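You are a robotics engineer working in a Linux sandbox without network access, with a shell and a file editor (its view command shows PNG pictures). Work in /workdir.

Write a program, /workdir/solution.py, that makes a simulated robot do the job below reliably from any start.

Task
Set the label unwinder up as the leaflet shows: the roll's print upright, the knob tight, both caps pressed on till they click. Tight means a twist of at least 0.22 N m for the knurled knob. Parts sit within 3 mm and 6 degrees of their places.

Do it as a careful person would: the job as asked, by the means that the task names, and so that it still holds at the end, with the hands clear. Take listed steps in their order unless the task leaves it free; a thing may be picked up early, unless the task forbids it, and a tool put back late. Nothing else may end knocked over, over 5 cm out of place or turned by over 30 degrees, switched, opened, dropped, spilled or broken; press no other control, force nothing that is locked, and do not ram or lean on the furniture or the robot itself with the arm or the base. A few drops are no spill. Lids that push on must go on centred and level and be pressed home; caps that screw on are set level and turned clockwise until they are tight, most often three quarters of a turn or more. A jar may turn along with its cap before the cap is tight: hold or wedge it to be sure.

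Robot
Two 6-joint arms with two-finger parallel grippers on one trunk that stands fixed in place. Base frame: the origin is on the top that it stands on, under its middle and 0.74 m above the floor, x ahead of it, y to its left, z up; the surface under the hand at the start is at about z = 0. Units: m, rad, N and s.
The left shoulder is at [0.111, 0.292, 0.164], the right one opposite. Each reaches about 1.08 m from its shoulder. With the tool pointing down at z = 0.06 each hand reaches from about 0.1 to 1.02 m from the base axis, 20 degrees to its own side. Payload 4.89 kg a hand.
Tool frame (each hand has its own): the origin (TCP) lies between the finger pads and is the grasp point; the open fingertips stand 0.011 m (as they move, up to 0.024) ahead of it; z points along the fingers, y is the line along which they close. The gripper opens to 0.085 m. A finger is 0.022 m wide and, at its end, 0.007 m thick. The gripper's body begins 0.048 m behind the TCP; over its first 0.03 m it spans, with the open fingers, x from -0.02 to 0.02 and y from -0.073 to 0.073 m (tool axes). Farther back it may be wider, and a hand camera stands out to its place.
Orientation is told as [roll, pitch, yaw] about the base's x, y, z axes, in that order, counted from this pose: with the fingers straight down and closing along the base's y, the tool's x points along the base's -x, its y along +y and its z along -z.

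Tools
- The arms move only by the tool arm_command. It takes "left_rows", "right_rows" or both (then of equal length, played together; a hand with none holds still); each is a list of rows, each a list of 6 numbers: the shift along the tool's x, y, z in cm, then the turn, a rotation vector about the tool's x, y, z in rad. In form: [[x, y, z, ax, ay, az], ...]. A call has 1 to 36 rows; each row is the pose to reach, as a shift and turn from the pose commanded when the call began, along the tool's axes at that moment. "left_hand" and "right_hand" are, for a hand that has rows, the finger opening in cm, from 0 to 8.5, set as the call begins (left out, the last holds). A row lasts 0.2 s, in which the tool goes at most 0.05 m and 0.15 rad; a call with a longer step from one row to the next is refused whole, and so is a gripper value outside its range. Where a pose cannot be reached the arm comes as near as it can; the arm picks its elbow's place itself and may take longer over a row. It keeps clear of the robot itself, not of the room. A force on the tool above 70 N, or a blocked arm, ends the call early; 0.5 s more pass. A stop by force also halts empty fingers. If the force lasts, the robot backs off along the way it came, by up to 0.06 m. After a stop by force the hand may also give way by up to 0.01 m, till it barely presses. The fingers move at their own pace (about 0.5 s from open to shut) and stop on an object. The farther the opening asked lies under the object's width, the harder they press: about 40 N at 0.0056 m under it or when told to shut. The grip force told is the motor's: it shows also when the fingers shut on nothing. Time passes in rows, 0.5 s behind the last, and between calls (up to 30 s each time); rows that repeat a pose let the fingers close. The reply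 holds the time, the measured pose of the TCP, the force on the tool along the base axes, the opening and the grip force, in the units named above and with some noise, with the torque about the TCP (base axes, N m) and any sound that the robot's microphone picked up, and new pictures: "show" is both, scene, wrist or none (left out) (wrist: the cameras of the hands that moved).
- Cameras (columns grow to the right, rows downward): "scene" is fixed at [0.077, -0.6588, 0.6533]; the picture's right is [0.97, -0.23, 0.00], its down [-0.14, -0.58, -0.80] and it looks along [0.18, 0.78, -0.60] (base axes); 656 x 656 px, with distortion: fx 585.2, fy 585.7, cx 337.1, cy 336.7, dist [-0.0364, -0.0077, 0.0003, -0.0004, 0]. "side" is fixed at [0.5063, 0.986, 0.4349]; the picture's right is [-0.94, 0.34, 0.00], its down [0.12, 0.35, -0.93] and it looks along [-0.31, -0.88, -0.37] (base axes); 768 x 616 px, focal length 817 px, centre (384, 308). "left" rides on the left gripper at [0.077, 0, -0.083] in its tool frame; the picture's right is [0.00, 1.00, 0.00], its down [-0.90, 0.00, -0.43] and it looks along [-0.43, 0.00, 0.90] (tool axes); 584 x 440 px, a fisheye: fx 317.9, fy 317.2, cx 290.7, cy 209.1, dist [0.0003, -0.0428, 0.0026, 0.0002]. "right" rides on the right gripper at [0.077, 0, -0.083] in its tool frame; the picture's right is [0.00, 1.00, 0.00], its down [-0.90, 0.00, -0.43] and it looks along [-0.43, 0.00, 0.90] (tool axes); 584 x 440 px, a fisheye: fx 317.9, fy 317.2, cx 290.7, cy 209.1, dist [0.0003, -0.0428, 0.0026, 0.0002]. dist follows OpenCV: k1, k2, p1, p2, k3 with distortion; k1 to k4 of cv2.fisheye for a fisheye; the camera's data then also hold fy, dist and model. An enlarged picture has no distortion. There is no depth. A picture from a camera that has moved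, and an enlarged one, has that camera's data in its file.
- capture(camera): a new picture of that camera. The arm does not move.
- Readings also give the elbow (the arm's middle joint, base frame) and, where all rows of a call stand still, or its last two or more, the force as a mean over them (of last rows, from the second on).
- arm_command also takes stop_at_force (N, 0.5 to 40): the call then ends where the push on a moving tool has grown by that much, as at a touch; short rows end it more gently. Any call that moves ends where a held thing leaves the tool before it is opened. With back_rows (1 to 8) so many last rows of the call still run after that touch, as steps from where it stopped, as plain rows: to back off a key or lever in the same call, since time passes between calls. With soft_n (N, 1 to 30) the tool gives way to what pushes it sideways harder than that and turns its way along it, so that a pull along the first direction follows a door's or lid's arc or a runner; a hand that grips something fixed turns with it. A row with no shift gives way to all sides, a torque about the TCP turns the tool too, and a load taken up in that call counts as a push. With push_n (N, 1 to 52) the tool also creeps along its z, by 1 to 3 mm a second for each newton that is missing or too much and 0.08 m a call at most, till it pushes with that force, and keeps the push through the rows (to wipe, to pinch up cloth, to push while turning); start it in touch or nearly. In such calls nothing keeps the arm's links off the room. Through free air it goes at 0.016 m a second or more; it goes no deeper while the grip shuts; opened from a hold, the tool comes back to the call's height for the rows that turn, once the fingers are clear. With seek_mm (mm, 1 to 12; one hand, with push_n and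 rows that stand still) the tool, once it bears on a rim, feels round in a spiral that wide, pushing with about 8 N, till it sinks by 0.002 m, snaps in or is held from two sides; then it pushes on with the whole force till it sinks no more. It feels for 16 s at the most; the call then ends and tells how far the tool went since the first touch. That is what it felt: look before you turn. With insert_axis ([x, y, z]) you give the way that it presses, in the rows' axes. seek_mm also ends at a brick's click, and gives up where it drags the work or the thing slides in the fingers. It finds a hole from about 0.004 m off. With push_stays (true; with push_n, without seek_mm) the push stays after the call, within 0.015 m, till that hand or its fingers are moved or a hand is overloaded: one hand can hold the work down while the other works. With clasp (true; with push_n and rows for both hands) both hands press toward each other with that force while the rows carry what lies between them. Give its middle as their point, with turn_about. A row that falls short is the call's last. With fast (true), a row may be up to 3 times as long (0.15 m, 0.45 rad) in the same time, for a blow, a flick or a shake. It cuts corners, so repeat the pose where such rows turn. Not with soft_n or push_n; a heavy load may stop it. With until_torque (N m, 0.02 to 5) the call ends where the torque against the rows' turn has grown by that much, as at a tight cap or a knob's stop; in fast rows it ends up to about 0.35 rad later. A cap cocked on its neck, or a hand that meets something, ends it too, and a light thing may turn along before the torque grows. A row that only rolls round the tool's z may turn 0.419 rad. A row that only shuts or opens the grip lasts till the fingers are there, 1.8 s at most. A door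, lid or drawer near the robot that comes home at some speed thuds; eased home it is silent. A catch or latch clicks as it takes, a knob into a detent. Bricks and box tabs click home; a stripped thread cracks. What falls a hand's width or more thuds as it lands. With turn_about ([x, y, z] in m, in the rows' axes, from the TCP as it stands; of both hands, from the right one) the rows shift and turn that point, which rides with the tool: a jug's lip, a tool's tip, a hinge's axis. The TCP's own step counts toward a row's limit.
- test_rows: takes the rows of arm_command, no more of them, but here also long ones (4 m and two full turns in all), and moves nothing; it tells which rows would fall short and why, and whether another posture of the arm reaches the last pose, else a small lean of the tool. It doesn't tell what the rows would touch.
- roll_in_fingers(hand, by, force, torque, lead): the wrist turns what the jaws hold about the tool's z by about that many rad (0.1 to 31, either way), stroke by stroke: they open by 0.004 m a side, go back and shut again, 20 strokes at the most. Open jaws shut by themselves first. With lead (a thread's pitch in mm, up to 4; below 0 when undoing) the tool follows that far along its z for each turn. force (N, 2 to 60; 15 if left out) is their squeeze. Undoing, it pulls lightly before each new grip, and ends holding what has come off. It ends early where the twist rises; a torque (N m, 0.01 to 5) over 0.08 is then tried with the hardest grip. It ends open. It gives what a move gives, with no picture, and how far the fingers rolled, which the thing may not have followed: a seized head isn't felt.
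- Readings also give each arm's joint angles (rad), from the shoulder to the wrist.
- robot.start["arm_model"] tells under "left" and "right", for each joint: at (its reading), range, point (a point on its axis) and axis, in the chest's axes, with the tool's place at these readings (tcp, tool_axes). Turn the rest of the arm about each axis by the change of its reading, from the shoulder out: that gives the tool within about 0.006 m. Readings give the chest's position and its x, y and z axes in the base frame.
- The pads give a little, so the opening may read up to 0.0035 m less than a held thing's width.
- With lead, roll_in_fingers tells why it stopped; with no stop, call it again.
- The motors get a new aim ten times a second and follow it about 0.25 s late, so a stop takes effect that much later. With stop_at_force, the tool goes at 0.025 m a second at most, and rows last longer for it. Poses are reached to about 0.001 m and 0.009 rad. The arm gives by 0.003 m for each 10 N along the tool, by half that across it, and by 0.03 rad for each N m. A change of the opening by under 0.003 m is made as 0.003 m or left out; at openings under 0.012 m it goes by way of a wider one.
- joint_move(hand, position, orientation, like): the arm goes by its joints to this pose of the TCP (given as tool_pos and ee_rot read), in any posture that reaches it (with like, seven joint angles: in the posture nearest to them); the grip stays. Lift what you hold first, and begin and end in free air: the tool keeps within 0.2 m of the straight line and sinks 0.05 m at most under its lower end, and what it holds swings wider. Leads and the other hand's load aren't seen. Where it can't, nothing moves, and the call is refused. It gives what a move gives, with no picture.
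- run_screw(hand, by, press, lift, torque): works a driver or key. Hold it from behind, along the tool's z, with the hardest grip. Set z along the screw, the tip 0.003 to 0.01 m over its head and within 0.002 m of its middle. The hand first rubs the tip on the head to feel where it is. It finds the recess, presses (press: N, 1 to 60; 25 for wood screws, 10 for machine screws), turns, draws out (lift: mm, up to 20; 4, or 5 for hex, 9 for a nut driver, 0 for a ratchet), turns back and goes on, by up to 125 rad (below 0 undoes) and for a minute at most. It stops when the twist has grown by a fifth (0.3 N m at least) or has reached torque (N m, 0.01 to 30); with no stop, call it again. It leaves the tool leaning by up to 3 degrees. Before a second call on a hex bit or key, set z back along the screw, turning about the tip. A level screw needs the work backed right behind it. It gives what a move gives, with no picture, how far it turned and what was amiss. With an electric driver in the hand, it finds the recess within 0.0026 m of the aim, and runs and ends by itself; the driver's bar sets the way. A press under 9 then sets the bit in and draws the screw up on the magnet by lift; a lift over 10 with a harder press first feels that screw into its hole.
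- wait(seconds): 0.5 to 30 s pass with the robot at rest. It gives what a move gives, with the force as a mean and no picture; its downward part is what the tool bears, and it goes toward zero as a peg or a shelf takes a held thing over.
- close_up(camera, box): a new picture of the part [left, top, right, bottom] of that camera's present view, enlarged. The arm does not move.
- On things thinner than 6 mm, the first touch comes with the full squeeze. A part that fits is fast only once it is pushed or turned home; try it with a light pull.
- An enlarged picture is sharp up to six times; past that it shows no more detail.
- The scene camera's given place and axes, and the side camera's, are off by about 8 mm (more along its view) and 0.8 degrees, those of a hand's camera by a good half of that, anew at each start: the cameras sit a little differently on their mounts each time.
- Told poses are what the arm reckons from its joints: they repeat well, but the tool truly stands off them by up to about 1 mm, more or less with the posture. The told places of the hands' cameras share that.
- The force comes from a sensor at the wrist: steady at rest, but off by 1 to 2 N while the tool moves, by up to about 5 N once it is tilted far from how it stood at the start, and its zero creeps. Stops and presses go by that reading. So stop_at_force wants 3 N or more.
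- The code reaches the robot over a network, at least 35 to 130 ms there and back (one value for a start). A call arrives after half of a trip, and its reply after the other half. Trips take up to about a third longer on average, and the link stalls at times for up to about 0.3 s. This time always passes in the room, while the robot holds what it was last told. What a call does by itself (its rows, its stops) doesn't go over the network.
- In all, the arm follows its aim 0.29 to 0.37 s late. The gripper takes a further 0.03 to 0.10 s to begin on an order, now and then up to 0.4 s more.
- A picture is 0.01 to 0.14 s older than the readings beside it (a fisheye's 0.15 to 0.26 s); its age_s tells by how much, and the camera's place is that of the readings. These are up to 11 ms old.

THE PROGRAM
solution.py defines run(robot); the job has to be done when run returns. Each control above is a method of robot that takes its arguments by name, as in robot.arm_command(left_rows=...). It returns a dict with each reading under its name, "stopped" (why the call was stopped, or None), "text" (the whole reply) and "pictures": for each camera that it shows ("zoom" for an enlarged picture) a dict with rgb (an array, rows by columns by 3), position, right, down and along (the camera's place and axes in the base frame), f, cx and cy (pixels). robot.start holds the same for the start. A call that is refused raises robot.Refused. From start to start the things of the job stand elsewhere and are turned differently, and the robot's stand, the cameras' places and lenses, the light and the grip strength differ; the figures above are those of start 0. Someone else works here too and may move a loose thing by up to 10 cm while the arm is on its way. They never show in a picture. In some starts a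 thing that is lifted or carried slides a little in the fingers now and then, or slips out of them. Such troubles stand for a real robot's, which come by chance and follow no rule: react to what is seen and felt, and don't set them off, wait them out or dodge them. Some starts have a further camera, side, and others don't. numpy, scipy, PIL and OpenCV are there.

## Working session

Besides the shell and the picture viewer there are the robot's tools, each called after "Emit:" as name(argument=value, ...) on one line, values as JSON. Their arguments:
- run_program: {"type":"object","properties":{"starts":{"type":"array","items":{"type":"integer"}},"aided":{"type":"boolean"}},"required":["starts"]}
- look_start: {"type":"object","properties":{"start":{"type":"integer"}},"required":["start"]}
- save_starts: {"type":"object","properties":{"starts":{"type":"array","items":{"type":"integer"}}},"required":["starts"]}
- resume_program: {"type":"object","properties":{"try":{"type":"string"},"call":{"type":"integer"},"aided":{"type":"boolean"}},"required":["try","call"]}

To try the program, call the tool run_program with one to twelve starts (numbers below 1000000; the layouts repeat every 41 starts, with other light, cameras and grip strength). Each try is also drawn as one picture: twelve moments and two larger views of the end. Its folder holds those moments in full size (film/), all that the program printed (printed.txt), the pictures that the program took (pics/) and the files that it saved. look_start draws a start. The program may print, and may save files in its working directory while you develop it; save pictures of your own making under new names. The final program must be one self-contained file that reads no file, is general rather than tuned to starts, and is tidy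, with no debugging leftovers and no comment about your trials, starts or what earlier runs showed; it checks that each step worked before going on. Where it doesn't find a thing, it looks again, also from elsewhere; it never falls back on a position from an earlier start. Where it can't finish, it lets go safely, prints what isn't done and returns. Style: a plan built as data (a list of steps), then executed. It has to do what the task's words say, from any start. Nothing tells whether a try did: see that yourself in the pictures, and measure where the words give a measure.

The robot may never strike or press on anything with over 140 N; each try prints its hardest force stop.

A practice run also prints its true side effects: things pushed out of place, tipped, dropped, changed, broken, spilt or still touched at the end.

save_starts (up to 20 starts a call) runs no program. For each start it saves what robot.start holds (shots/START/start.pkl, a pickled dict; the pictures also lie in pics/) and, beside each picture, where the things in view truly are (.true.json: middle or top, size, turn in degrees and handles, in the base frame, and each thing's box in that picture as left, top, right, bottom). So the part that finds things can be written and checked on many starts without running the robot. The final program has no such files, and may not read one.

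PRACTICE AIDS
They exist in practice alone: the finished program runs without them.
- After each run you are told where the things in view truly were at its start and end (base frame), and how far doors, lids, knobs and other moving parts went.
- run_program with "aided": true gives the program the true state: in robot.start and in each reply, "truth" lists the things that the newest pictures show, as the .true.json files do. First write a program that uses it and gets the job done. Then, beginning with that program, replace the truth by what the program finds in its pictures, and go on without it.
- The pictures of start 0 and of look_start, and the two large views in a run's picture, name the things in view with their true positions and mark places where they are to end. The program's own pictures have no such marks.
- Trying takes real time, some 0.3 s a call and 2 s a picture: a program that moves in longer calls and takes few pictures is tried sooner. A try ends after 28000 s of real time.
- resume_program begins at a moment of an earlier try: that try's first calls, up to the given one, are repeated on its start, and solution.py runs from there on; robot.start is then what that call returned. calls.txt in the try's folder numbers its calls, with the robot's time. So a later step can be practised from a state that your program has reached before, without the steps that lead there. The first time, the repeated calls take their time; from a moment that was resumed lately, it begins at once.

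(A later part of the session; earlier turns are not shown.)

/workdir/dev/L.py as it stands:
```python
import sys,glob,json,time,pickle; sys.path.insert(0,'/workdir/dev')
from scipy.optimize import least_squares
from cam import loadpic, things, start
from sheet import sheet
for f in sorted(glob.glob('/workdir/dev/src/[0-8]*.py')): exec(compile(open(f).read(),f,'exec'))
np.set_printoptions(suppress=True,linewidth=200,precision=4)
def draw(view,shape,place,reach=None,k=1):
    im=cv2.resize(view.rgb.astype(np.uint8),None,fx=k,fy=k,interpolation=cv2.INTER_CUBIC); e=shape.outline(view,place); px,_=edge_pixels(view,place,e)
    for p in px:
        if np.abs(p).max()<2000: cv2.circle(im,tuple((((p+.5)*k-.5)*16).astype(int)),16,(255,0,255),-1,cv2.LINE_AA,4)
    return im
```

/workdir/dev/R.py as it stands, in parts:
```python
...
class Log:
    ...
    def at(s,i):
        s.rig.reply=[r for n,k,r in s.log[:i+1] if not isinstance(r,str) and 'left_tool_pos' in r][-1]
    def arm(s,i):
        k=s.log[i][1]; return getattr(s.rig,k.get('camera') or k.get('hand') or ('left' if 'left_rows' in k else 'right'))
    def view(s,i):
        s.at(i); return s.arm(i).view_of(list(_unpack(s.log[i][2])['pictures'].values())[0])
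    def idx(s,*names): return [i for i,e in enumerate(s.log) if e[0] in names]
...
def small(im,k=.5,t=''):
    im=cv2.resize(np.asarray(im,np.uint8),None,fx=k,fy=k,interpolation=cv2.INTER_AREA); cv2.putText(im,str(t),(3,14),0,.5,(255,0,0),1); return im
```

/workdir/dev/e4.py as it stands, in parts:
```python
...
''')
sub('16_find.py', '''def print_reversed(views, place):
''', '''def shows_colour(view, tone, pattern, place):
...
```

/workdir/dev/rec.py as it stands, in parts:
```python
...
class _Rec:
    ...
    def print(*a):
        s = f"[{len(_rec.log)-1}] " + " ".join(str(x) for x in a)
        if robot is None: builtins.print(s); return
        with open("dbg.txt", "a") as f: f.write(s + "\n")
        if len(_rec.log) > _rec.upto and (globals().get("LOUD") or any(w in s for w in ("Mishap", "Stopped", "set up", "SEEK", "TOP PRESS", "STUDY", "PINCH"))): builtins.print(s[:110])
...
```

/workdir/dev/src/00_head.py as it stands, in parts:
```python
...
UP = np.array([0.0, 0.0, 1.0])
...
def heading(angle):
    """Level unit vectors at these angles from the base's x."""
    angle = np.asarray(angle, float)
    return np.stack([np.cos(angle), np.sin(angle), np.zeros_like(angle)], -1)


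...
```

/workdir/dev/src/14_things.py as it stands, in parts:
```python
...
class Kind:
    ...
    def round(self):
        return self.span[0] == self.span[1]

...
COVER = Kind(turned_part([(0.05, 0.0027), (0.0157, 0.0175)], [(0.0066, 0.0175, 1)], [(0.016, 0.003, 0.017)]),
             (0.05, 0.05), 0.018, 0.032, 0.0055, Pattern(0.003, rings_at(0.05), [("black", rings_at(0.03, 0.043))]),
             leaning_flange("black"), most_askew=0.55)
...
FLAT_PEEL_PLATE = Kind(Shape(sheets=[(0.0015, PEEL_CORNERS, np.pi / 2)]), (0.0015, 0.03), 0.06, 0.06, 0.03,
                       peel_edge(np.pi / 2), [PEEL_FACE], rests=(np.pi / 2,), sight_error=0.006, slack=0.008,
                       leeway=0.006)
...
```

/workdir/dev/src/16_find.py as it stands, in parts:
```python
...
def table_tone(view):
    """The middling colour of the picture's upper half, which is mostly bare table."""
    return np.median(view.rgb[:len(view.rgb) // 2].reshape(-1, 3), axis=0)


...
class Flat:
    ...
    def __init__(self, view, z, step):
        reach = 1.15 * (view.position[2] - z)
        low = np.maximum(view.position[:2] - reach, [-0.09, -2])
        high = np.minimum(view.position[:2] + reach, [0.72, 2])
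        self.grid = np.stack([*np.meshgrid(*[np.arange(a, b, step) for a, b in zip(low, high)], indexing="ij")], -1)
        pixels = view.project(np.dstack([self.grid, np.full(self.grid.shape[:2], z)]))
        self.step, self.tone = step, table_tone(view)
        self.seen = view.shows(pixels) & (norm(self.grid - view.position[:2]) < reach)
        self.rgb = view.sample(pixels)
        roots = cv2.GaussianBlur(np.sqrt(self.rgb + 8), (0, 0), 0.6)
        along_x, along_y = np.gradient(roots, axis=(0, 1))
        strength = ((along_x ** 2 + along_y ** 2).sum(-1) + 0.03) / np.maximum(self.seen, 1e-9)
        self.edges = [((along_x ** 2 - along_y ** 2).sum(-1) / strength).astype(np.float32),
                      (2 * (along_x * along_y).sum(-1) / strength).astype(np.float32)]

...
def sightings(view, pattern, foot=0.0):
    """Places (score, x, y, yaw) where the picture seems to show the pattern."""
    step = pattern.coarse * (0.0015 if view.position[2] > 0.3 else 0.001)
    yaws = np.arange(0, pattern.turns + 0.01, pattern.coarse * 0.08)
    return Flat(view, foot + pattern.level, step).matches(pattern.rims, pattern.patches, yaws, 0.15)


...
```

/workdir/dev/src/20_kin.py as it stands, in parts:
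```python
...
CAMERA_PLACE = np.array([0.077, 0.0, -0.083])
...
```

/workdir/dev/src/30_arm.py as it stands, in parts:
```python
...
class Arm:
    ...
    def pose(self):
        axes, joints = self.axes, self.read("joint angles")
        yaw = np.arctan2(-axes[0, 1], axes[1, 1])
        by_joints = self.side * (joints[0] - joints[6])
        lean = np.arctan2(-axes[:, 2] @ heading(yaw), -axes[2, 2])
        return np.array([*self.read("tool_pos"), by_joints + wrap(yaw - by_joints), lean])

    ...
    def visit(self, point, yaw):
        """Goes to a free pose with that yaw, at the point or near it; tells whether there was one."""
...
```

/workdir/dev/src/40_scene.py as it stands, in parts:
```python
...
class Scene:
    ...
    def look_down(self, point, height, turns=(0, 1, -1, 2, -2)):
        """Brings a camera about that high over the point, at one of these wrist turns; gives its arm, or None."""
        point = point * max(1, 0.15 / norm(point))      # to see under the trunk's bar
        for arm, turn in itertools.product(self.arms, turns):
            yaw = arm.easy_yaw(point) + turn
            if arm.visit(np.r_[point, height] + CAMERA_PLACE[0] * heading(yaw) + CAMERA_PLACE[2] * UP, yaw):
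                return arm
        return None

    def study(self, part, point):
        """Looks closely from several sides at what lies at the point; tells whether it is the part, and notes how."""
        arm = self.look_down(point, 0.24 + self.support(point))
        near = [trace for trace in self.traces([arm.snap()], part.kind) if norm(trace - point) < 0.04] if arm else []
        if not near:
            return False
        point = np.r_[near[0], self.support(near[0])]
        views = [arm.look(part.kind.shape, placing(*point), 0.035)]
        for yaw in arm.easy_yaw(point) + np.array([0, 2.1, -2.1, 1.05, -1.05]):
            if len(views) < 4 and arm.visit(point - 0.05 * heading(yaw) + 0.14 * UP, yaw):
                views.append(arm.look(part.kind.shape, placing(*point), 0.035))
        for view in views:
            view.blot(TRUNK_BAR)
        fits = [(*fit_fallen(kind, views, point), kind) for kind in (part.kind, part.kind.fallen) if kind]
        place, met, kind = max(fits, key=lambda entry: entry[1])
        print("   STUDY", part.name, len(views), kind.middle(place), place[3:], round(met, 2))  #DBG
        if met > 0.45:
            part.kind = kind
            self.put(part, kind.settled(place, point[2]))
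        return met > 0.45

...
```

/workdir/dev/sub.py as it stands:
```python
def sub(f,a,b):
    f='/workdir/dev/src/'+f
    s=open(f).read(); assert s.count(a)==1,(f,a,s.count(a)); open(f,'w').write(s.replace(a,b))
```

```bash
cd /workdir/runs; grep -H STUDY */dbg.txt | awk '$NF<0.5' | cut -c1-150; grep -h STUDY */dbg.txt | wc -l;  sed -n '/^\[635\]/,/^\[880\]/p' 042_start4/dbg.txt | cut -c1-200
```

```text
021_start8/dbg.txt:[276]    STUDY white roller 4 [0.2037 0.2284 0.0138] [-0.0029  1.5792  0.1203] 0.47
023_start3/dbg.txt:[368]    STUDY white roller 4 [ 0.169  -0.1864  0.0129] [0.0035 1.5749 5.7398] 0.47
023_start3/dbg.txt:[455]    STUDY blue roller 4 [ 0.1329 -0.0802  0.0114] [0.0021 1.4878 0.4857] 0.42
023_start3/dbg.txt:[469]    STUDY blue roller 4 [ 0.2858 -0.3873  0.0189] [-0.0009  1.3863  4.7159] 0.22
024_start18/dbg.txt:[419]    STUDY peel plate 4 [ 0.3045 -0.2974 -0.0019] [0.347  1.8162 5.9179] 0.33
024_start18/dbg.txt:[433]    STUDY peel plate 4 [ 0.3049 -0.2987  0.0007] [0.2277 1.7829 5.9626] 0.35
024_start18/dbg.txt:[447]    STUDY peel plate 4 [ 0.3076 -0.2984 -0.0015] [-0.3795  1.5925  2.9233] 0.29
029_start120/dbg.txt:[189]    STUDY hub flange 4 [0.2645 0.1793 0.0539] [0.0613 0.2792 5.4732] 0.1
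029_start124/dbg.txt:[117]    STUDY hub flange 4 [0.2263 0.1861 0.0498] [0.0413 0.3571 0.506 ] 0.07
029_start124/dbg.txt:[169]    STUDY hub flange 4 [0.2218 0.1772 0.0573] [0.1241 0.2871 0.73  ] 0.1
029_start124/dbg.txt:[183]    STUDY hub flange 4 [0.2231 0.1761 0.0572] [0.0277 0.3111 0.2476] 0.08
029_start124/dbg.txt:[197]    STUDY hub flange 4 [0.2317 0.1765 0.053 ] [ 0.1061  0.4688 -0.0432] 0.09
029_start124/dbg.txt:[244]    STUDY hub flange 4 [0.2256 0.187  0.0496] [0.0923 0.3553 0.7449] 0.08
029_start124/dbg.txt:[258]    STUDY hub flange 4 [0.2259 0.1872 0.0487] [0.0714 0.3778 0.7554] 0.07
029_start124/dbg.txt:[272]    STUDY hub flange 4 [0.2382 0.1836 0.034 ] [ 0.1461 -0.1077  0.0009] 0.08
030_start121/dbg.txt:[236]    STUDY hub flange 4 [0.2154 0.293  0.0013] [0.0026 0.0026 0.0386] 0.49
030_start124/dbg.txt:[223]    STUDY label roll 4 [0.3417 0.2074 0.0405] [-0.0046 -1.516   2.0988] 0.22
030_start124/dbg.txt:[405]    STUDY knob 4 [0.0573 0.0263 0.0161] [-0.0608  1.0982  5.1485] 0.21
030_start124/dbg.txt:[496]    STUDY knob 4 [0.0614 0.0294 0.0155] [0.0094 1.485  4.3677] 0.22
031_start131/dbg.txt:[208]    STUDY label roll 4 [ 0.4309 -0.0224  0.03  ] [0.011  1.7014 1.6717] 0.1
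031_start131/dbg.txt:[263]    STUDY label roll 4 [ 0.4362 -0.0179  0.0371] [0.0075 1.6265 3.5523] 0.1
031_start131/dbg.txt:[277]    STUDY label roll 4 [ 0.4344 -0.0159  0.0365] [0.0055 1.6248 4.5502] 0.11
031_start131/dbg.txt:[364]    STUDY cover flange 4 [0.1984 0.427  0.0019] [-0.0528  0.3266  0.0142] 0.16
035_start138/dbg.txt:[112]    STUDY peel plate 4 [0.339  0.1333 0.0416] [-0.1327 -0.0821  1.6104] 0.27
035_start138/dbg.txt:[176]    STUDY peel plate 4 [0.3384 0.1354 0.0189] [-0.0301  1.2537 -0.0422] 0.28
035_start138/dbg.txt:[190]    STUDY peel plate 4 [0.342  0.1292 0.0261] [0.0565 0.0415 3.1631] 0.24
035_start138/dbg.txt:[230]    STUDY peel plate 4 [0.3342 0.1354 0.0191] [0.1917 0.3792 6.1028] 0.26
035_start138/dbg.txt:[244]    STUDY peel plate 4 [0.341  0.1346 0.0266] [-0.0813 -0.0449  2.9578] 0.25
035_start138/dbg.txt:[258]    STUDY peel plate 4 [0.3385 0.1351 0.0175] [0.2614 1.5304 4.6738] 0.3
035_start139/dbg.txt:[112]    STUDY peel plate 4 [ 0.4422 -0.0662  0.0468] [ 0.0206 -0.0688  1.0735] 0.32
035_start139/dbg.txt:[126]    STUDY peel plate 4 [0.1819 0.0481 0.0252] [0.0759 0.3254 2.4063] 0.22
035_start139/dbg.txt:[140]    STUDY peel plate 4 [0.1738 0.0145 0.0315] [0.0618 0.0426 2.3444] 0.24
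035_start140/dbg.txt:[229]    STUDY peel plate 4 [0.1646 0.0621 0.0036] [0.0582 1.5733 0.8967] 0.18
036_start40/dbg.txt:[384]    STUDY peel plate 4 [ 0.3549 -0.0851  0.0277] [0.0084 1.5749 6.1734] 0.3
036_start40/dbg.txt:[398]    STUDY peel plate 4 [ 0.3481 -0.1371  0.0208] [0.0507 0.4439 1.3098] 0.18
036_start40/dbg.txt:[412]    STUDY peel plate 4 [ 0.3538 -0.0944  0.0277] [0.0046 1.5663 1.4624] 0.37
036_start40/dbg.txt:[465]    STUDY peel plate 4 [ 0.3547 -0.0835  0.0285] [-0.0331  1.5691  3.0369] 0.23
036_start40/dbg.txt:[479]    STUDY peel plate 4 [ 0.3547 -0.0834  0.0281] [-0.0004  1.5981  4.6056] 0.24
036_start40/dbg.txt:[493]    STUDY peel plate 4 [ 0.341  -0.1358  0.029 ] [ 0.1556 -0.0531  1.512 ] 0.16
036_start40/dbg.txt:[540]    STUDY peel plate 4 [ 0.3563 -0.0748  0.0282] [-0.038   1.5643  3.0211] 0.2
036_start40/dbg.txt:[554]    STUDY peel plate 4 [ 0.3417 -0.1397  0.036 ] [-0.0246  0.3052  4.6809] 0.22
036_start40/dbg.txt:[568]    STUDY peel plate 4 [ 0.3573 -0.0819  0.0428] [0.1162 0.2557 1.3931] 0.25
039_start601/dbg.txt:[306]    STUDY peel plate 4 [ 0.3348 -0.0567  0.048 ] [0.003  0.014  4.7094] 0.41
039_start601/dbg.txt:[362]    STUDY peel plate 4 [ 0.3361 -0.0553  0.0519] [-0.0426 -0.0216  0.0012] 0.39
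039_start601/dbg.txt:[380]    STUDY peel plate 4 [ 0.3362 -0.0571  0.0565] [-0.0192  0.2658  4.7113] 0.35
039_start601/dbg.txt:[427]    STUDY peel plate 4 [ 0.3348 -0.056   0.049 ] [-0.0465 -0.0051  0.003 ] 0.41
040_start623/dbg.txt:[210]    STUDY cover flange 4 [0.199  0.4241 0.0219] [-0.2595  0.3857  5.3438] 0.17
040_start623/dbg.txt:[305]    STUDY cover flange 4 [0.2019 0.4286 0.032 ] [-0.0135  1.2913  4.2387] 0.16
040_start623/dbg.txt:[313]    STUDY cover flange 1 [0.0057 0.3441 0.0349] [-0.0514  1.009   0.8477] 0.15
042_start2/dbg.txt:[205]    STUDY knob 4 [ 0.0431 -0.0692  0.0082] [ 0.0123 -0.0321  5.4701] 0.43
042_start2/dbg.txt:[372]    STUDY white roller 4 [-0.0296 -0.0604  0.0001] [0.0491 1.3429 3.1525] 0.19
042_start3/dbg.txt:[408]    STUDY white roller 4 [ 0.5721 -0.3923  0.0123] [-0.0042  1.5751  3.5981] 0.47
042_start4/dbg.txt:[666]    STUDY blue roller's cap 4 [0.3929 0.1975 0.0182] [0.0041 3.1486 3.6583] 0.43
042_start4/dbg.txt:[718]    STUDY blue roller's cap 4 [0.3936 0.1964 0.018 ] [0.0078 3.1367 3.4089] 0.47
042_start4/dbg.txt:[746]    STUDY blue roller's cap 4 [0.3936 0.1964 0.0182] [-0.0124  3.1462  0.0015] 0.44
042_start4/dbg.txt:[835]    STUDY blue roller's cap 4 [0.3937 0.1965 0.0179] [0.0077 3.1434 2.3588] 0.47
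044_start2/dbg.txt:[852]    STUDY blue roller's cap 4 [0.0531 0.022  0.0102] [-0.0034  1.5394  4.3068] 0.45
380
[635] Mishap: staged drop of blue roller's cap.
[641] blue roller's cap right [0.3746 0.1255 0.0932 1.5702 0.    ] [0.     0.     1.5702]
[642]    at seat [  0.6  -2.3  -0.8  26.9 -54.5   0. ] 0.18
[652]    traces [[0.776, 0.394, 0.2, 0.0]]
[655]    traces [[0.542, 0.392, 0.196, 0.0]]
[666]    STUDY blue roller's cap 4 [0.3929 0.1975 0.0182] [0.0041 3.1486 3.6583] 0.43
[704]    traces [[0.672, 0.395, 0.201, 0.0], [0.575, 0.302, 0.054, 0.56], [0.546, 0.395, 0.183, 0.0], [0.253, 0.113, 1.009, 3.04], [0.201, 0.117, 0.937, 3.04]]
[707]    traces [[0.739, 0.392, 0.195, 0.0]]
[718]    STUDY blue roller's cap 4 [0.3936 0.1964 0.018 ] [0.0078 3.1367 3.4089] 0.47
[721] blue roller's cap left [ 0.3958  0.1957  0.0448 -0.2896  0.15  ] [-0.      3.1416 -0.2896]
[722]    measure [ 0.3934  0.1963 -0.2896] 0.29
[732]    traces [[0.868, 0.393, 0.197, 0.0]]
[735]    traces [[0.848, 0.393, 0.196, 0.0], [0.216, 0.604, 0.105, 0.0]]
[746]    STUDY blue roller's cap 4 [0.3936 0.1964 0.0182] [-0.0124  3.1462  0.0015] 0.44
[784]    traces [[0.72, 0.395, 0.188, 0.0], [0.538, 0.396, 0.209, 0.0], [0.573, 0.302, 0.054, 0.32], [0.217, 0.114, 0.997, 0.08]]
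[787]    traces [[0.543, 0.393, 0.198, 0.0]]
[798]    STUDY blue roller's cap 4 [0.393  0.1974 0.0185] [-0.0009  3.1457  1.3074] 0.52
[806] blue roller's cap left [ 0.3974  0.196   0.0424 -0.3203  0.3   ] [-0.      3.1416 -0.3203]
[807]    measure [ 0.3936  0.1963 -0.3203] 0.64
[810]    measure [ 0.3932  0.1967 -0.3203] 0.19
[821]    traces [[0.857, 0.392, 0.196, 0.0]]
[824]    traces [[0.885, 0.393, 0.196, 0.0]]
[835]    STUDY blue roller's cap 4 [0.3937 0.1965 0.0179] [0.0077 3.1434 2.3588] 0.47
[838] blue roller's cap left [ 0.4009  0.1943  0.0386 -0.2932  0.5   ] [-0.      3.1416 -0.2932]
[839]    measure [ 0.3933  0.1966 -0.2932] 0.58
[842]    measure [ 0.3931  0.1967 -0.2932] 0.59
[843]    closed 0.02 28.2
[844]    measure [ 0.3932  0.197  -0.293 ] 0.51
[849]    hold [-0.5 -0.   0.8] 0.1 0.1 [0.52 0.58] 
[851]    set down [0.45   0.1855 0.016  0.     3.1416 5.4978] 0.00019999999999999185
[863]    traces [[0.971, 0.451, 0.184, 0.0], [0.236, 0.716, 0.122, 0.0]]
[866]    traces [[0.965, 0.45, 0.184, 0.0]]
[877]    STUDY blue roller's cap 4 [0.4503 0.1846 0.0082] [0.0177 3.1552 2.3663] 0.54
[880] blue roller's cap left [ 0.4531  0.1916  0.0286 -1.9514 -0.5   ] [ 0.      3.1416 -1.9514]
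```

```bash
cd /workdir/dev; sed -i 's/if met > 0.45:/if met > 0.4:/; s/return met > 0.45$/return met > 0.4/' src/40_scene.py; grep -n "met > 0.4" src/40_scene.py; cut -c1-190 ../runs/040_start623/dbg.txt | head -70; for r in ../runs/*/; do n=${r##*start}; n=${n%/}; [ $((n % 41)) = 8 ] && echo $r; done
```

```text
179:        if met > 0.4:
182:        return met > 0.4
[42] SURVEY 11 [ 0.5075  0.3967 -0.      0.      0.      0.07  ] [ 0.3398  0.4481 -0.      0.      0.     -1.5686]
[54] CAL left 4 [ 0.3347  0.4549 -1.5692] [-0.0017  0.0009 -0.0032  0.0006 -0.0001 -0.0044] 0.5
[72] CAL right 4 [ 0.3354  0.454  -1.5724] [ 0.003   0.0012  0.0013 -0.0084  0.0032  0.003 ] 0.69
[80] hub flange left [0.1842 0.6152 0.0468 1.0472 0.15  ] [0.     0.     1.0472]
[82]    measure [0.1835 0.6152 1.0472] 0.69
[85]    measure [0.1838 0.6154 1.0472] 0.51
[86]    closed 0.0244 38.5
[87]    measure [0.1831 0.6157 1.047 ] 0.51
[91]    hold [-0.6 -0.   0.4] 0.3 0.2 [0.63 0.75] 
[93]    lower True -0.3 None
[96]    at seat [-0.  -0.1  0.5 -1.5  0.8  0. ] 0.51
[99] label roll left [0.126  0.7553 0.0388 1.8326 0.    ] [0.     0.     1.8326]
[101]    measure [0.1261 0.7551 1.8326] 0.68
[104]    measure [0.1262 0.7553 1.8326] 0.55
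[105]    closed 0.056 38.0
[106]    measure [0.126  0.7556 1.838 ] 0.52
[109] Mishap: the left arm was stopped on its way: stopped in row 9 (left hand): the held thing left the tool; the commanded pose is now the measured one.
[121]    traces [[0.946, 0.282, 0.633, 0.0], [0.212, 0.557, 0.525, 0.0]]
[124]    traces [[0.982, 0.283, 0.632, 0.0]]
[135]    STUDY label roll 4 [0.2826 0.6325 0.0236] [ 0.006  -0.0059 -1.0191] 0.77
[138] label roll left [0.2826 0.6325 0.0388 1.61   0.    ] [0.   0.   1.61]
[139]    measure [0.2824 0.6329 1.61  ] 0.69
[142]    measure [0.2824 0.6332 1.61  ] 0.55
[143]    closed 0.0572 37.6
[144]    measure [0.2824 0.633  1.608 ] 0.56
[148]    hold [ 0.1 -0.  -0.5] 0.1 0.4 [0.61 0.64] 
[150]    lower True -0.3 None
[153]    at seat [-0.3  0.2  0.6  1.7  2.2  0. ] 0.75
[179] cover flange right [ 0.2015  0.4214  0.0309  2.3562 -0.5   ] [0.     0.     2.3562]
[195]    traces [[0.985, 0.195, 0.424, 0.0], [0.598, 0.105, 0.432, 0.32], [0.565, 0.114, 0.405, 2.72], [0.589, 0.042, 0.342, 1.76], [0.599, 0.081, 0.497, 3.04]]
[198]    traces [[0.424, 0.209, 0.432, 1.12], [0.459, 0.267, 0.39, 0.0], [0.404, 0.267, 0.446, 0.0], [0.302, 0.305, 0.398, 1.28], [0.303, 0.353, 0.436, 2.88]]
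[210]    STUDY cover flange 4 [0.199  0.4241 0.0219] [-0.2595  0.3857  5.3438] 0.17
[213]    traces [[0.296, -0.056, 0.505, 2.72], [0.322, 0.248, 0.582, 1.6], [0.288, -0.038, 0.534, 0.0], [0.255, -0.058, 0.544, 2.88]]
[217]    traces []
[255]    traces [[0.977, 0.195, 0.424, 0.0], [0.962, 0.198, 0.405, 1.76], [0.755, 0.201, 0.447, 2.24], [0.779, 0.546, 0.349, 2.56], [0.658, 0.114, 0.404, 2.56]]
[258]    traces [[0.975, 0.195, 0.425, 0.0], [0.597, 0.106, 0.395, 2.88], [0.55, 0.09, 0.371, 1.76], [0.551, 0.179, 0.412, 2.4], [0.461, 0.114, 0.43, 0.48]]
[268]    STUDY cover flange 4 [0.1953 0.4256 0.0017] [-0.0082 -0.0091  5.5033] 0.61
[271] cover flange right [ 0.1977  0.4219  0.0306  2.1512 -0.3   ] [0.     0.     2.1512]
[272]    measure [0.1952 0.4259 2.1512] 0.57
[290]    traces [[0.986, 0.195, 0.423, 0.0], [0.585, 0.102, 0.406, 2.72], [0.583, 0.105, 0.43, 0.32], [0.561, -0.012, 0.357, 0.64], [0.557, 0.012, 0.367, 2.24]]
[293]    traces [[0.425, 0.209, 0.431, 0.96], [0.449, 0.265, 0.385, 0.0], [0.424, 0.267, 0.439, 0.0], [0.302, 0.309, 0.443, 1.76], [0.273, 0.361, 0.439, 3.04]]
[305]    STUDY cover flange 4 [0.2019 0.4286 0.032 ] [-0.0135  1.2913  4.2387] 0.16
[309]    traces []
[312]    traces [[0.277, 0.004, 0.344, 1.44]]
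[313]    STUDY cover flange 1 [0.0057 0.3441 0.0349] [-0.0514  1.009   0.8477] 0.15
[351]    traces [[0.981, 0.194, 0.426, 0.0], [0.961, 0.198, 0.405, 2.4], [0.761, 0.204, 0.445, 2.24], [0.655, 0.084, 0.466, 1.76], [0.705, 0.084, 0.36, 1.6]]
[354]    traces [[0.855, 0.195, 0.424, 0.0], [0.637, 0.101, 0.38, 2.4], [0.588, 0.184, 0.407, 1.12], [0.596, 0.088, 0.365, 1.6], [0.549, 0.112, 0.409, 0.16]]
[364]    STUDY cover flange 4 [0.1956 0.4254 0.0018] [-0.0055 -0.0026  4.9789] 0.56
[367] cover flange right [ 0.1999  0.4263  0.0306  3.3315 -0.3   ] [ 0.      0.     -2.9517]
[368]    measure [ 0.1958  0.4255 -2.9517] 0.59
[371]    measure [ 0.1958  0.4253 -2.9517] 0.56
[372]    closed 0.0316 37.9
[373]    measure [0.196  0.4247 3.3317] 0.52
[374] Mishap: the right arm finds no clear way.
[380]    hold [-0.9  0.  -0.2] 12.1 4.1 [0.48 0.56] SLID
[382]    set down [0.15   0.154  0.     0.     0.     5.7596] 0.00025904385036080654
[394]    traces [[0.99, 0.15, 0.154, 0.0], [0.737, 0.003, 0.015, 1.6], [0.584, 0.078, 0.375, 1.76], [0.583, 0.114, 0.393, 0.16], [0.571, 0.012, -0.044, 1.44]]
[397]    traces [[0.886, 0.15, 0.155, 0.0], [0.492, 0.076, 0.338, 1.44], [0.433, 0.298, 0.036, 1.6], [0.401, -0.042, 0.212, 0.0], [0.401, 0.296, 0.092, 1.6]]
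[408]    STUDY cover flange 4 [0.1494 0.1543 0.0016] [ 0.0023 -0.0129  4.7315] 0.67
[416] cover flange left [ 0.1494  0.1543  0.0284 -0.8511  0.    ] [ 0.      0.     -0.8511]
[417]    measure [ 0.149   0.1551 -0.8511] 0.65
[420]    measure [ 0.1492  0.155  -0.8511] 0.44
[421]    closed 0.032 38.3
[422]    measure [ 0.149   0.1542 -0.846 ] 0.51
[426]    hold [ 0.1  0.  -0.2] -0.2 0.1 [0.61 0.51] 
[428]    lower True -0.0 None
[431]    at seat [ -0.1   0.3   0.5  -1.4 -12.8   0. ] 0.45
[434] knob left [0.411  0.7918 0.0258 1.0472 0.    ] [0.     0.     1.0472]
[436]    measure [0.4135 0.7945 1.0472] 0.68
[439]    measure [0.4137 0.7942 1.0472] 0.62
../runs/008_start8/
../runs/021_start8/
../runs/031_start131/
../runs/032_start213/
../runs/040_start623/
```

```bash
cd /workdir/dev; cat > o1.py <<'EOF'
from R import *
L=Log('040_start623')
ims=[]
for i in range(153,382):
    n,k,r=L.log[i]
    if i in range(153,182) or i in range(268,277) or i in range(364,382):
        L.at(i); a=L.arm(i); t=r['text']; t=' | '.join(l for l in t.split('\n') if not l.startswith(('left_','right_','time','chest')) and 'joints allow' not in l)
        print(i,n,a.name,a.pose.round(3),a.opening,t[:170])
for i in (180,198,258,272,275,293):
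    v=L.view(i); im=cv2.resize(v.rgb.astype(np.uint8),(440,330)); ims.append(small(im,1,f'{i} {v.position.round(2)}'))
cv2.imwrite('o.png',np.vstack([np.hstack(ims[i:i+3]) for i in (0,3)])[...,::-1])
EOF
python3 o1.py; for r in 031_start131 032_start213 021_start8; do grep -H "cover\|Mishap" ../runs/$r/dbg.txt | cut -c1-170; cat ../runs/$r/printed.txt | head -5; done
```

```text
153 close_up left [ 0.335  0.52   0.15   0.789 -0.004] 0.0724 3.95 times; it has an f, cx and cy of its own
154 arm_command right [-0.089 -0.644  0.679 -2.002  0.002] 0.052 
155 test_rows left [ 0.335  0.52   0.15   0.789 -0.004] 0.0724 every row is in reach
156 arm_command left [ 0.362  0.53   0.5    0.353 -0.002] 0.0724 
157 test_rows left [ 0.362  0.53   0.5    0.353 -0.002] 0.0724 every row is in reach
158 arm_command left [-0.086  0.648  0.682  1.993 -0.004] 0.0724 
159 test_rows right [-0.089 -0.644  0.679 -2.002  0.002] 0.052 right hand would fall short: row 34 (row 34: the arm would meet the robot's body; short by 0.015 m and 0.0 rad; no clear posture reaches the last pose from here; it does 
160 test_rows right [-0.089 -0.644  0.679 -2.002  0.002] 0.052 right hand would fall short: row 34 (row 34: the arm would meet the robot's body; short by 0.015 m and 0.0 rad; no clear posture reaches the last pose from here; it does 
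161 test_rows right [-0.089 -0.644  0.679 -2.002  0.002] 0.052 right hand would fall short: row 34 (row 34: the arm would meet the robot's body; short by 0.015 m and 0.0 rad; no clear posture reaches the last pose from here; it does 
162 test_rows right [-0.089 -0.644  0.679 -2.002  0.002] 0.052 right hand would fall short: row 34 (row 34: the arm would meet the robot's body; short by 0.015 m and 0.0 rad; no clear posture reaches the last pose from here; it does 
163 test_rows right [-0.089 -0.644  0.679 -2.002  0.002] 0.052 right hand would fall short: row 34 (row 34: the arm would meet the robot's body; short by 0.015 m and 0.0 rad; no clear posture reaches the last pose from here; it does 
164 arm_command right [-0.089 -0.644  0.679 -2.002  0.002] 0.052 
165 test_rows right [-0.089 -0.644  0.679 -2.002  0.002] 0.052 right hand would fall short: row 33, 34 (row 33: the arm would meet the other arm; short by 0.012 m and 0.0 rad; no clear posture reaches the last pose from here)
166 test_rows right [-0.089 -0.644  0.679 -2.002  0.002] 0.052 right hand would fall short: row 33, 34 (row 33: the arm would meet the other arm; short by 0.011 m and 0.0 rad; no clear posture reaches the last pose from here)
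167 test_rows right [-0.089 -0.644  0.679 -2.002  0.002] 0.052 right hand would fall short: row 33, 34 (row 33: the arm would meet the other arm; short by 0.008 m and 0.0 rad; no clear posture reaches the last pose from here)
168 test_rows right [-0.089 -0.644  0.679 -2.002  0.002] 0.052 right hand would fall short: row 33, 34 (row 33: the arm would meet the other arm; short by 0.01 m and 0.0 rad; no clear posture reaches the last pose from here)
169 test_rows right [-0.089 -0.644  0.679 -2.002  0.002] 0.052 right hand would fall short: row 33, 34 (row 33: the arm would meet the other arm; short by 0.012 m and 0.017 rad; no clear posture reaches the last pose from here)
170 arm_command right [-0.089 -0.644  0.679 -2.002  0.002] 0.052 
171 test_rows right [-0.089 -0.644  0.679 -2.002  0.002] 0.052 right hand would fall short: row 33, 34 (row 33: the arm would meet the other arm; short by 0.018 m and 0.052 rad; no clear posture reaches the last pose from here)
172 test_rows right [-0.089 -0.644  0.679 -2.002  0.002] 0.052 right hand would fall short: row 33, 34 (row 33: the arm would meet the other arm; short by 0.013 m and 0.017 rad; no clear posture reaches the last pose from here)
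173 test_rows right [-0.089 -0.644  0.679 -2.002  0.002] 0.052 right hand would fall short: row 33, 34 (row 33: the arm would meet the other arm; short by 0.012 m and 0.017 rad; no clear posture reaches the last pose from here)
174 test_rows right [-0.089 -0.644  0.679 -2.002  0.002] 0.052 right hand would fall short: row 33, 34 (row 33: the arm would meet the other arm; short by 0.011 m and 0.017 rad; no clear posture reaches the last pose from here)
175 test_rows right [-0.089 -0.644  0.679 -2.002  0.002] 0.052 right hand would fall short: row 33, 34 (row 33: the arm would meet the other arm; short by 0.012 m and 0.035 rad; no clear posture reaches the last pose from here)
176 arm_command right [-0.089 -0.644  0.679 -2.     0.003] 0.052 
177 test_rows right [-0.089 -0.644  0.679 -2.     0.003] 0.052 every row is in reach
178 arm_command right [ 0.202 -0.196  0.654  0.112 -0.229] 0.052 
179 arm_command right [ 0.232  0.389  0.116  2.358 -0.505] 0.052 
180 capture right [ 0.232  0.389  0.116  2.358 -0.505] 0.052 taken
181 test_rows right [ 0.232  0.389  0.116  2.358 -0.505] 0.052 every row is in reach
268 close_up right [ 0.221  0.382  0.14   2.114 -0.002] 0.052 2.53 times; it has an f, cx and cy of its own
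269 arm_command right [0.221 0.382 0.14  2.116 0.   ] 0.052 
270 test_rows right [0.221 0.382 0.14  2.116 0.   ] 0.052 every row is in reach
271 arm_command right [ 0.212  0.4    0.115  2.153 -0.3  ] 0.052 
272 close_up right [ 0.212  0.4    0.115  2.153 -0.3  ] 0.052 3.14 times; it has an f, cx and cy of its own
273 arm_command right [ 0.212  0.4    0.116  2.153 -0.302] 0.052 
274 arm_command right [ 0.198  0.421  0.034  2.153 -0.3  ] 0.052 right hand out of reach, approached as far as the arm can: row 18 (row 18: the arm would meet the robot's body; short by 0.003 m and 0.0 rad)
275 arm_command right [ 0.212  0.4    0.115  2.144 -0.302] 0.052 
276 test_rows right [ 0.212  0.4    0.115  2.144 -0.302] 0.052 every row is in reach
364 close_up right [0.221 0.382 0.14  2.115 0.   ] 0.052 2.52 times; it has an f, cx and cy of its own
365 arm_command right [0.221 0.382 0.14  2.115 0.002] 0.052 
366 test_rows right [0.221 0.382 0.14  2.115 0.002] 0.052 every row is in reach
367 arm_command right [ 0.225  0.431  0.116  3.333 -0.293] 0.052 
368 close_up right [ 0.225  0.431  0.116  3.333 -0.293] 0.052 3.13 times; it has an f, cx and cy of its own
369 arm_command right [ 0.226  0.432  0.116  3.333 -0.3  ] 0.052 
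370 arm_command right [ 0.2    0.426  0.03   3.333 -0.3  ] 0.052 
371 close_up right [ 0.2    0.426  0.03   3.333 -0.3  ] 0.052 1.93 times; it has an f, cx and cy of its own
372 arm_command right [ 0.2    0.426  0.031  3.332 -0.305] 0.0316 
373 close_up right [ 0.2    0.426  0.031  3.332 -0.305] 0.0316 1.69 times; it has an f, cx and cy of its own
374 arm_command right [ 0.226  0.431  0.115  3.331 -0.307] 0.0312 
375 arm_command right [ 0.226  0.429  0.145  3.329 -0.302] 0.0312 
376 test_rows right [ 0.226  0.429  0.145  3.329 -0.302] 0.0312 every row is in reach
377 arm_command right [ 0.168  0.299  0.131  1.348 -0.297] 0.0312 
378 arm_command right [ 0.123  0.169  0.115 -0.525 -0.306] 0.0312 
379 capture right [ 0.123  0.169  0.115 -0.525 -0.306] 0.0312 taken
380 close_up right [ 0.123  0.169  0.115 -0.525 -0.306] 0.0312 1.69 times; it has an f, cx and cy of its own
381 arm_command right [ 0.142  0.159  0.05  -0.521 -0.515] 0.0312 
../runs/031_start131/dbg.txt:[90] Mishap: the left arm was stopped on its way: stopped in row 9 (left hand): the held thing left the tool; the commanded pose is now the m
../runs/031_start131/dbg.txt:[333] cover flange right [ 0.2     0.4203  0.0309  2.3562 -0.5   ] [0.     0.     2.3562] stages 1
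../runs/031_start131/dbg.txt:[364]    STUDY cover flange 4 [0.1984 0.427  0.0019] [-0.0528  0.3266  0.0142] 0.16
../runs/031_start131/dbg.txt:[421]    STUDY cover flange 4 [0.1952 0.4266 0.002 ] [-0.009  -0.0061  4.9902] 0.65
../runs/031_start131/dbg.txt:[424] cover flange right [ 0.1977  0.423   0.0306  2.1774 -0.3   ] [0.     0.     2.1774] stages 0
../runs/031_start131/dbg.txt:[431] Mishap: the right arm finds no clear way.
../runs/031_start131/dbg.txt:[465]    STUDY cover flange 4 [0.1495 0.1568 0.0019] [ 0.007  -0.0013  3.9503] 0.66
../runs/031_start131/dbg.txt:[473] cover flange left [ 0.1495  0.1568  0.0284 -0.9528  0.    ] [ 0.      0.     -0.9528] stages 0
[90] Mishap: the left arm was stopped on its way: stopped in row 9 (left hand): the held thing left the tool; 
[120]    STUDY hub flange 4 [0.3612 0.5836 0.0493] [-0.2118  2.3169  2.9387] 0.6
[162]    STUDY hub flange 4 [0.2403 0.6682 0.0018] [ 0.0003 -0.0013  0.0552] 0.64
[208]    STUDY label roll 4 [ 0.4309 -0.0224  0.03  ] [0.011  1.7014 1.6717] 0.1
[263]    STUDY label roll 4 [ 0.4362 -0.0179  0.0371] [0.0075 1.6265 3.5523] 0.1
Mishap: the right arm finds no clear way.
The label unwinder is set up.
../runs/021_start8/dbg.txt:[126] cover flange right [ 0.1987  0.4215  0.0306  2.0944 -0.3   ] [0.     0.     2.0944] stages 0
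../runs/021_start8/dbg.txt:[147]    STUDY cover flange 4 [0.1961 0.4266 0.0098] [-0.0062 -0.0094  4.7335] 0.63
../runs/021_start8/dbg.txt:[162] cover flange right [ 0.2009  0.4214  0.0309  2.3178 -0.5   ] [0.     0.     2.3178] stages 1
../runs/021_start8/dbg.txt:[195]    STUDY cover flange 4 [0.1507 0.1559 0.0093] [ 0.0067 -0.0051  5.521 ] 0.68
../runs/021_start8/dbg.txt:[203] cover flange left [ 0.1507  0.1559  0.0284 -0.8956  0.    ] [ 0.      0.     -0.8956] stages 0
[112]    hold [-0.3  0.  -7.2] -0.0 6.6 [0.64 0.18 0.72] SLID
[147]    STUDY cover flange 4 [0.1961 0.4266 0.0098] [-0.0062 -0.0094  4.7335] 0.63
[174]    hold [-1.6  0.   0.5] 5.5 1.7 [0.55 0.13 0.45] SLID
[195]    STUDY cover flange 4 [0.1507 0.1559 0.0093] [ 0.0067 -0.0051  5.521 ] 0.68
[257] TROUBLE the left arm was stopped on its way: stopped in row 5 (left hand): the held thing left the tool; the commanded pose is now the measured oneTraceback (most recent call last):
  File "/workdir/dev/o1.py", line 10, in <module>
    v=L.view(i); im=cv2.resize(v.rgb.astype(np.uint8),(440,330)); ims.append(small(im,1,f'{i} {v.position.round(2)}'))
  File "/workdir/dev/R.py", line 18, in view
    s.at(i); return s.arm(i).view_of(list(_unpack(s.log[i][2])['pictures'].values())[0])
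                                     ~~~~~~~~~~~~~~~~~~~~~~~~~~~~~~~~~~~~~~~~~~~~~~~^^^
IndexError: list index out of range
grep: ../runs/032_start213/dbg.txt: No such file or directory
```

View /workdir/dev/o.png

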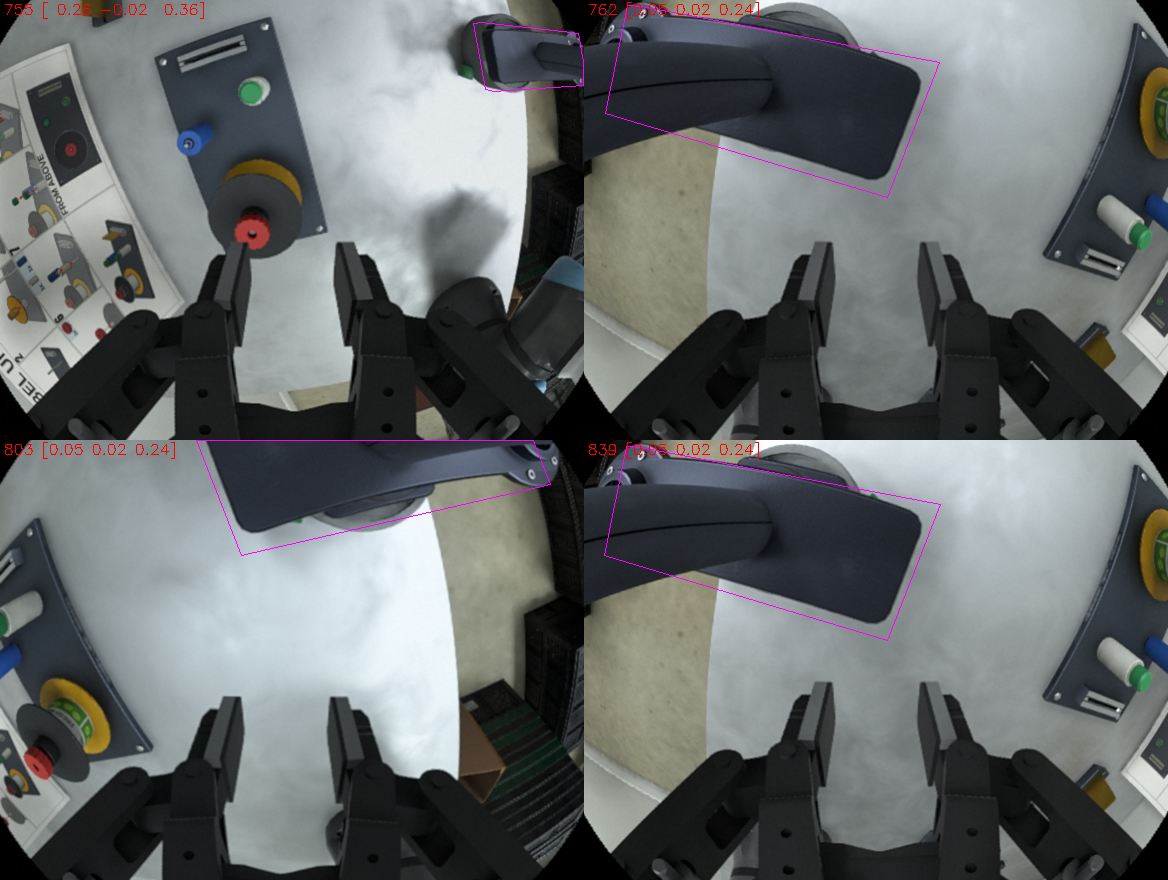

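```bash
cd /workdir/dev; cat > o1.py <<'EOF'
from R import *
L=Log('040_start623')
ims=[]
for i in (180,198,258,272,293,368):
    v=L.view(i); im=cv2.resize(v.rgb.astype(np.uint8),(440,330)); ims.append(small(im,1,f'{i} {v.position.round(2)}'))
cv2.imwrite('o.png',np.vstack([np.hstack(ims[i:i+3]) for i in (0,3)])[...,::-1])
for i in (180,198,293):
    v=L.view(i); print(i,table_tone(v),np.round(sightings(v,COVER.standing),3)[:3])
print([table_tone(L.view(i)).round() for i in L.idx('capture') if 80<i<200])
EOF
python3 o1.py
```

```text
180 [94. 91. 87.] [[0.191 0.197 0.426 0.   ]
 [0.164 0.313 0.427 0.   ]
 [0.159 0.337 0.435 0.   ]]
198 [86. 86. 80.] [[0.37  0.195 0.427 0.   ]
 [0.278 0.314 0.387 0.   ]
 [0.278 0.345 0.38  0.   ]]
293 [90. 90. 83.] [[0.381 0.195 0.426 0.   ]
 [0.291 0.312 0.429 0.   ]
 [0.289 0.314 0.385 0.   ]]
[array([146., 142., 121.], dtype=float32), array([153., 155., 152.], dtype=float32), array([147., 143., 138.], dtype=float32), array([164., 154., 145.], dtype=float32), array([117., 117., 109.], dtype=float32), array([167., 166., 162.], dtype=float32), array([94., 91., 87.], dtype=float32), array([92., 97., 97.], dtype=float32), array([125., 128., 125.], dtype=float32), array([83., 87., 84.], dtype=float32), array([86., 86., 80.], dtype=float32)]
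```

View /workdir/dev/o.png

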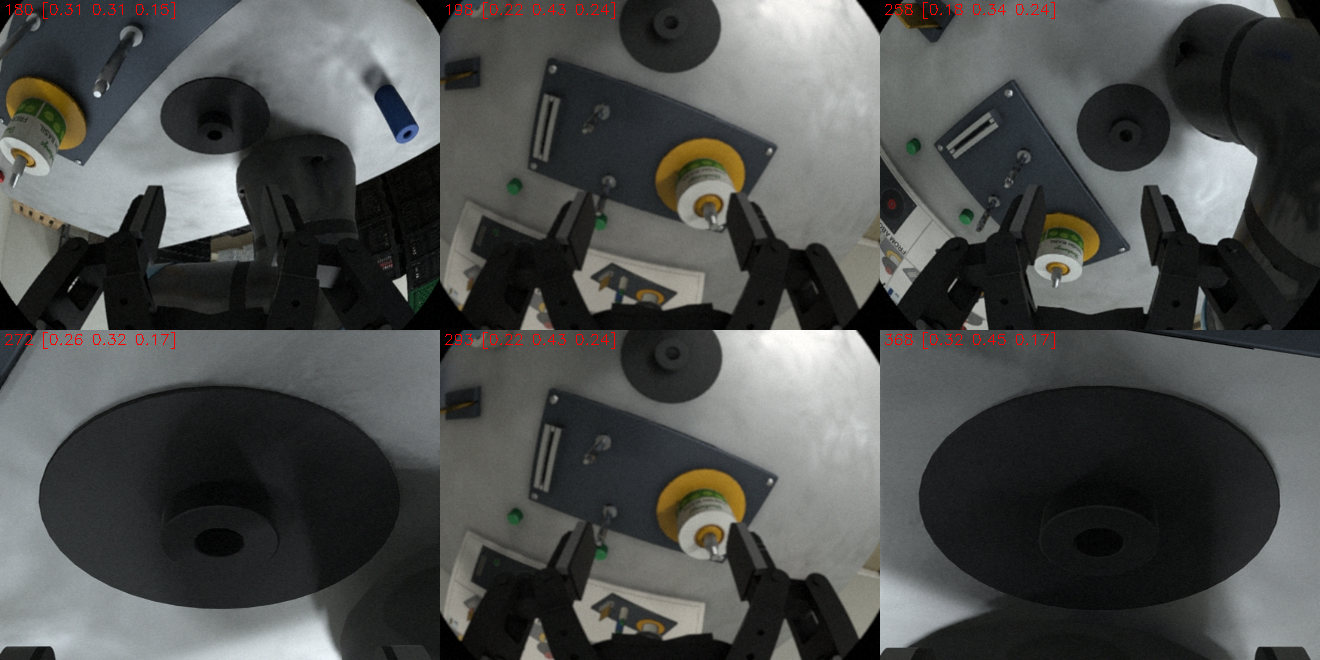

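```bash
cd /workdir/dev; cat > e13.py <<'EOF'
from sub import sub
sub('16_find.py', "reach = 1.15 * (view.position[2] - z)", "reach = 1.15 * (max(view.position[2], 0.21) - z)")
sub('40_scene.py', '''            if arm.visit(np.r_[point, height] + CAMERA_PLACE[0] * heading(yaw) + CAMERA_PLACE[2] * UP, yaw):
''', '''            camera = np.r_[point, height] - 0.17 * height * heading(yaw)        # it looks ahead
            if arm.visit(camera + CAMERA_PLACE[0] * heading(yaw) + CAMERA_PLACE[2] * UP, yaw):
''')
EOF
python3 e13.py; sed -i 's/sight_error=0.006/sight_error=0.009/' src/14_things.py; grep -n "sight_error" src/*.py | cut -c1-170; python3 - <<'EOF'
import sys; sys.path.insert(0,'/workdir/dev')
from R import *
L=Log('040_start623')
for i in (180,):
    v=L.view(i); print(i,np.round(sightings(v,COVER.standing),3)[:3])
EOF
./build.sh -
```

```text
src/14_things.py:54:    sight_error: float = 0.003      # how far off its seat it may seem while it sits there
src/14_things.py:209:            on_its_side(0.012, 0.033, "red"), ANY_WAY, sight_error=0.004)
src/14_things.py:220:                       peel_edge(np.pi / 2), [PEEL_FACE], rests=(np.pi / 2,), sight_error=0.009, slack=0.008,
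src/14_things.py:223:                  peel_edge(0), [PEEL_FACE], rests=(), foot=0.006, fallen=FLAT_PEEL_PLATE, sight_error=0.009)
src/50_hand.py:429:        return place if there and norm(place[:2] - home[:2]) < kind.sight_error else None
src/50_hand.py:434:        if place is None or abs(place[2] - step.home) > step.part.kind.sight_error:
src/60_steps.py:44:    height = step.home if abs(place[2] - step.home) < kind.sight_error else place[2]
180 [[0.928 0.197 0.426 0.   ]
 [0.191 0.342 0.438 0.   ]
 [0.173 0.313 0.427 0.   ]]
```

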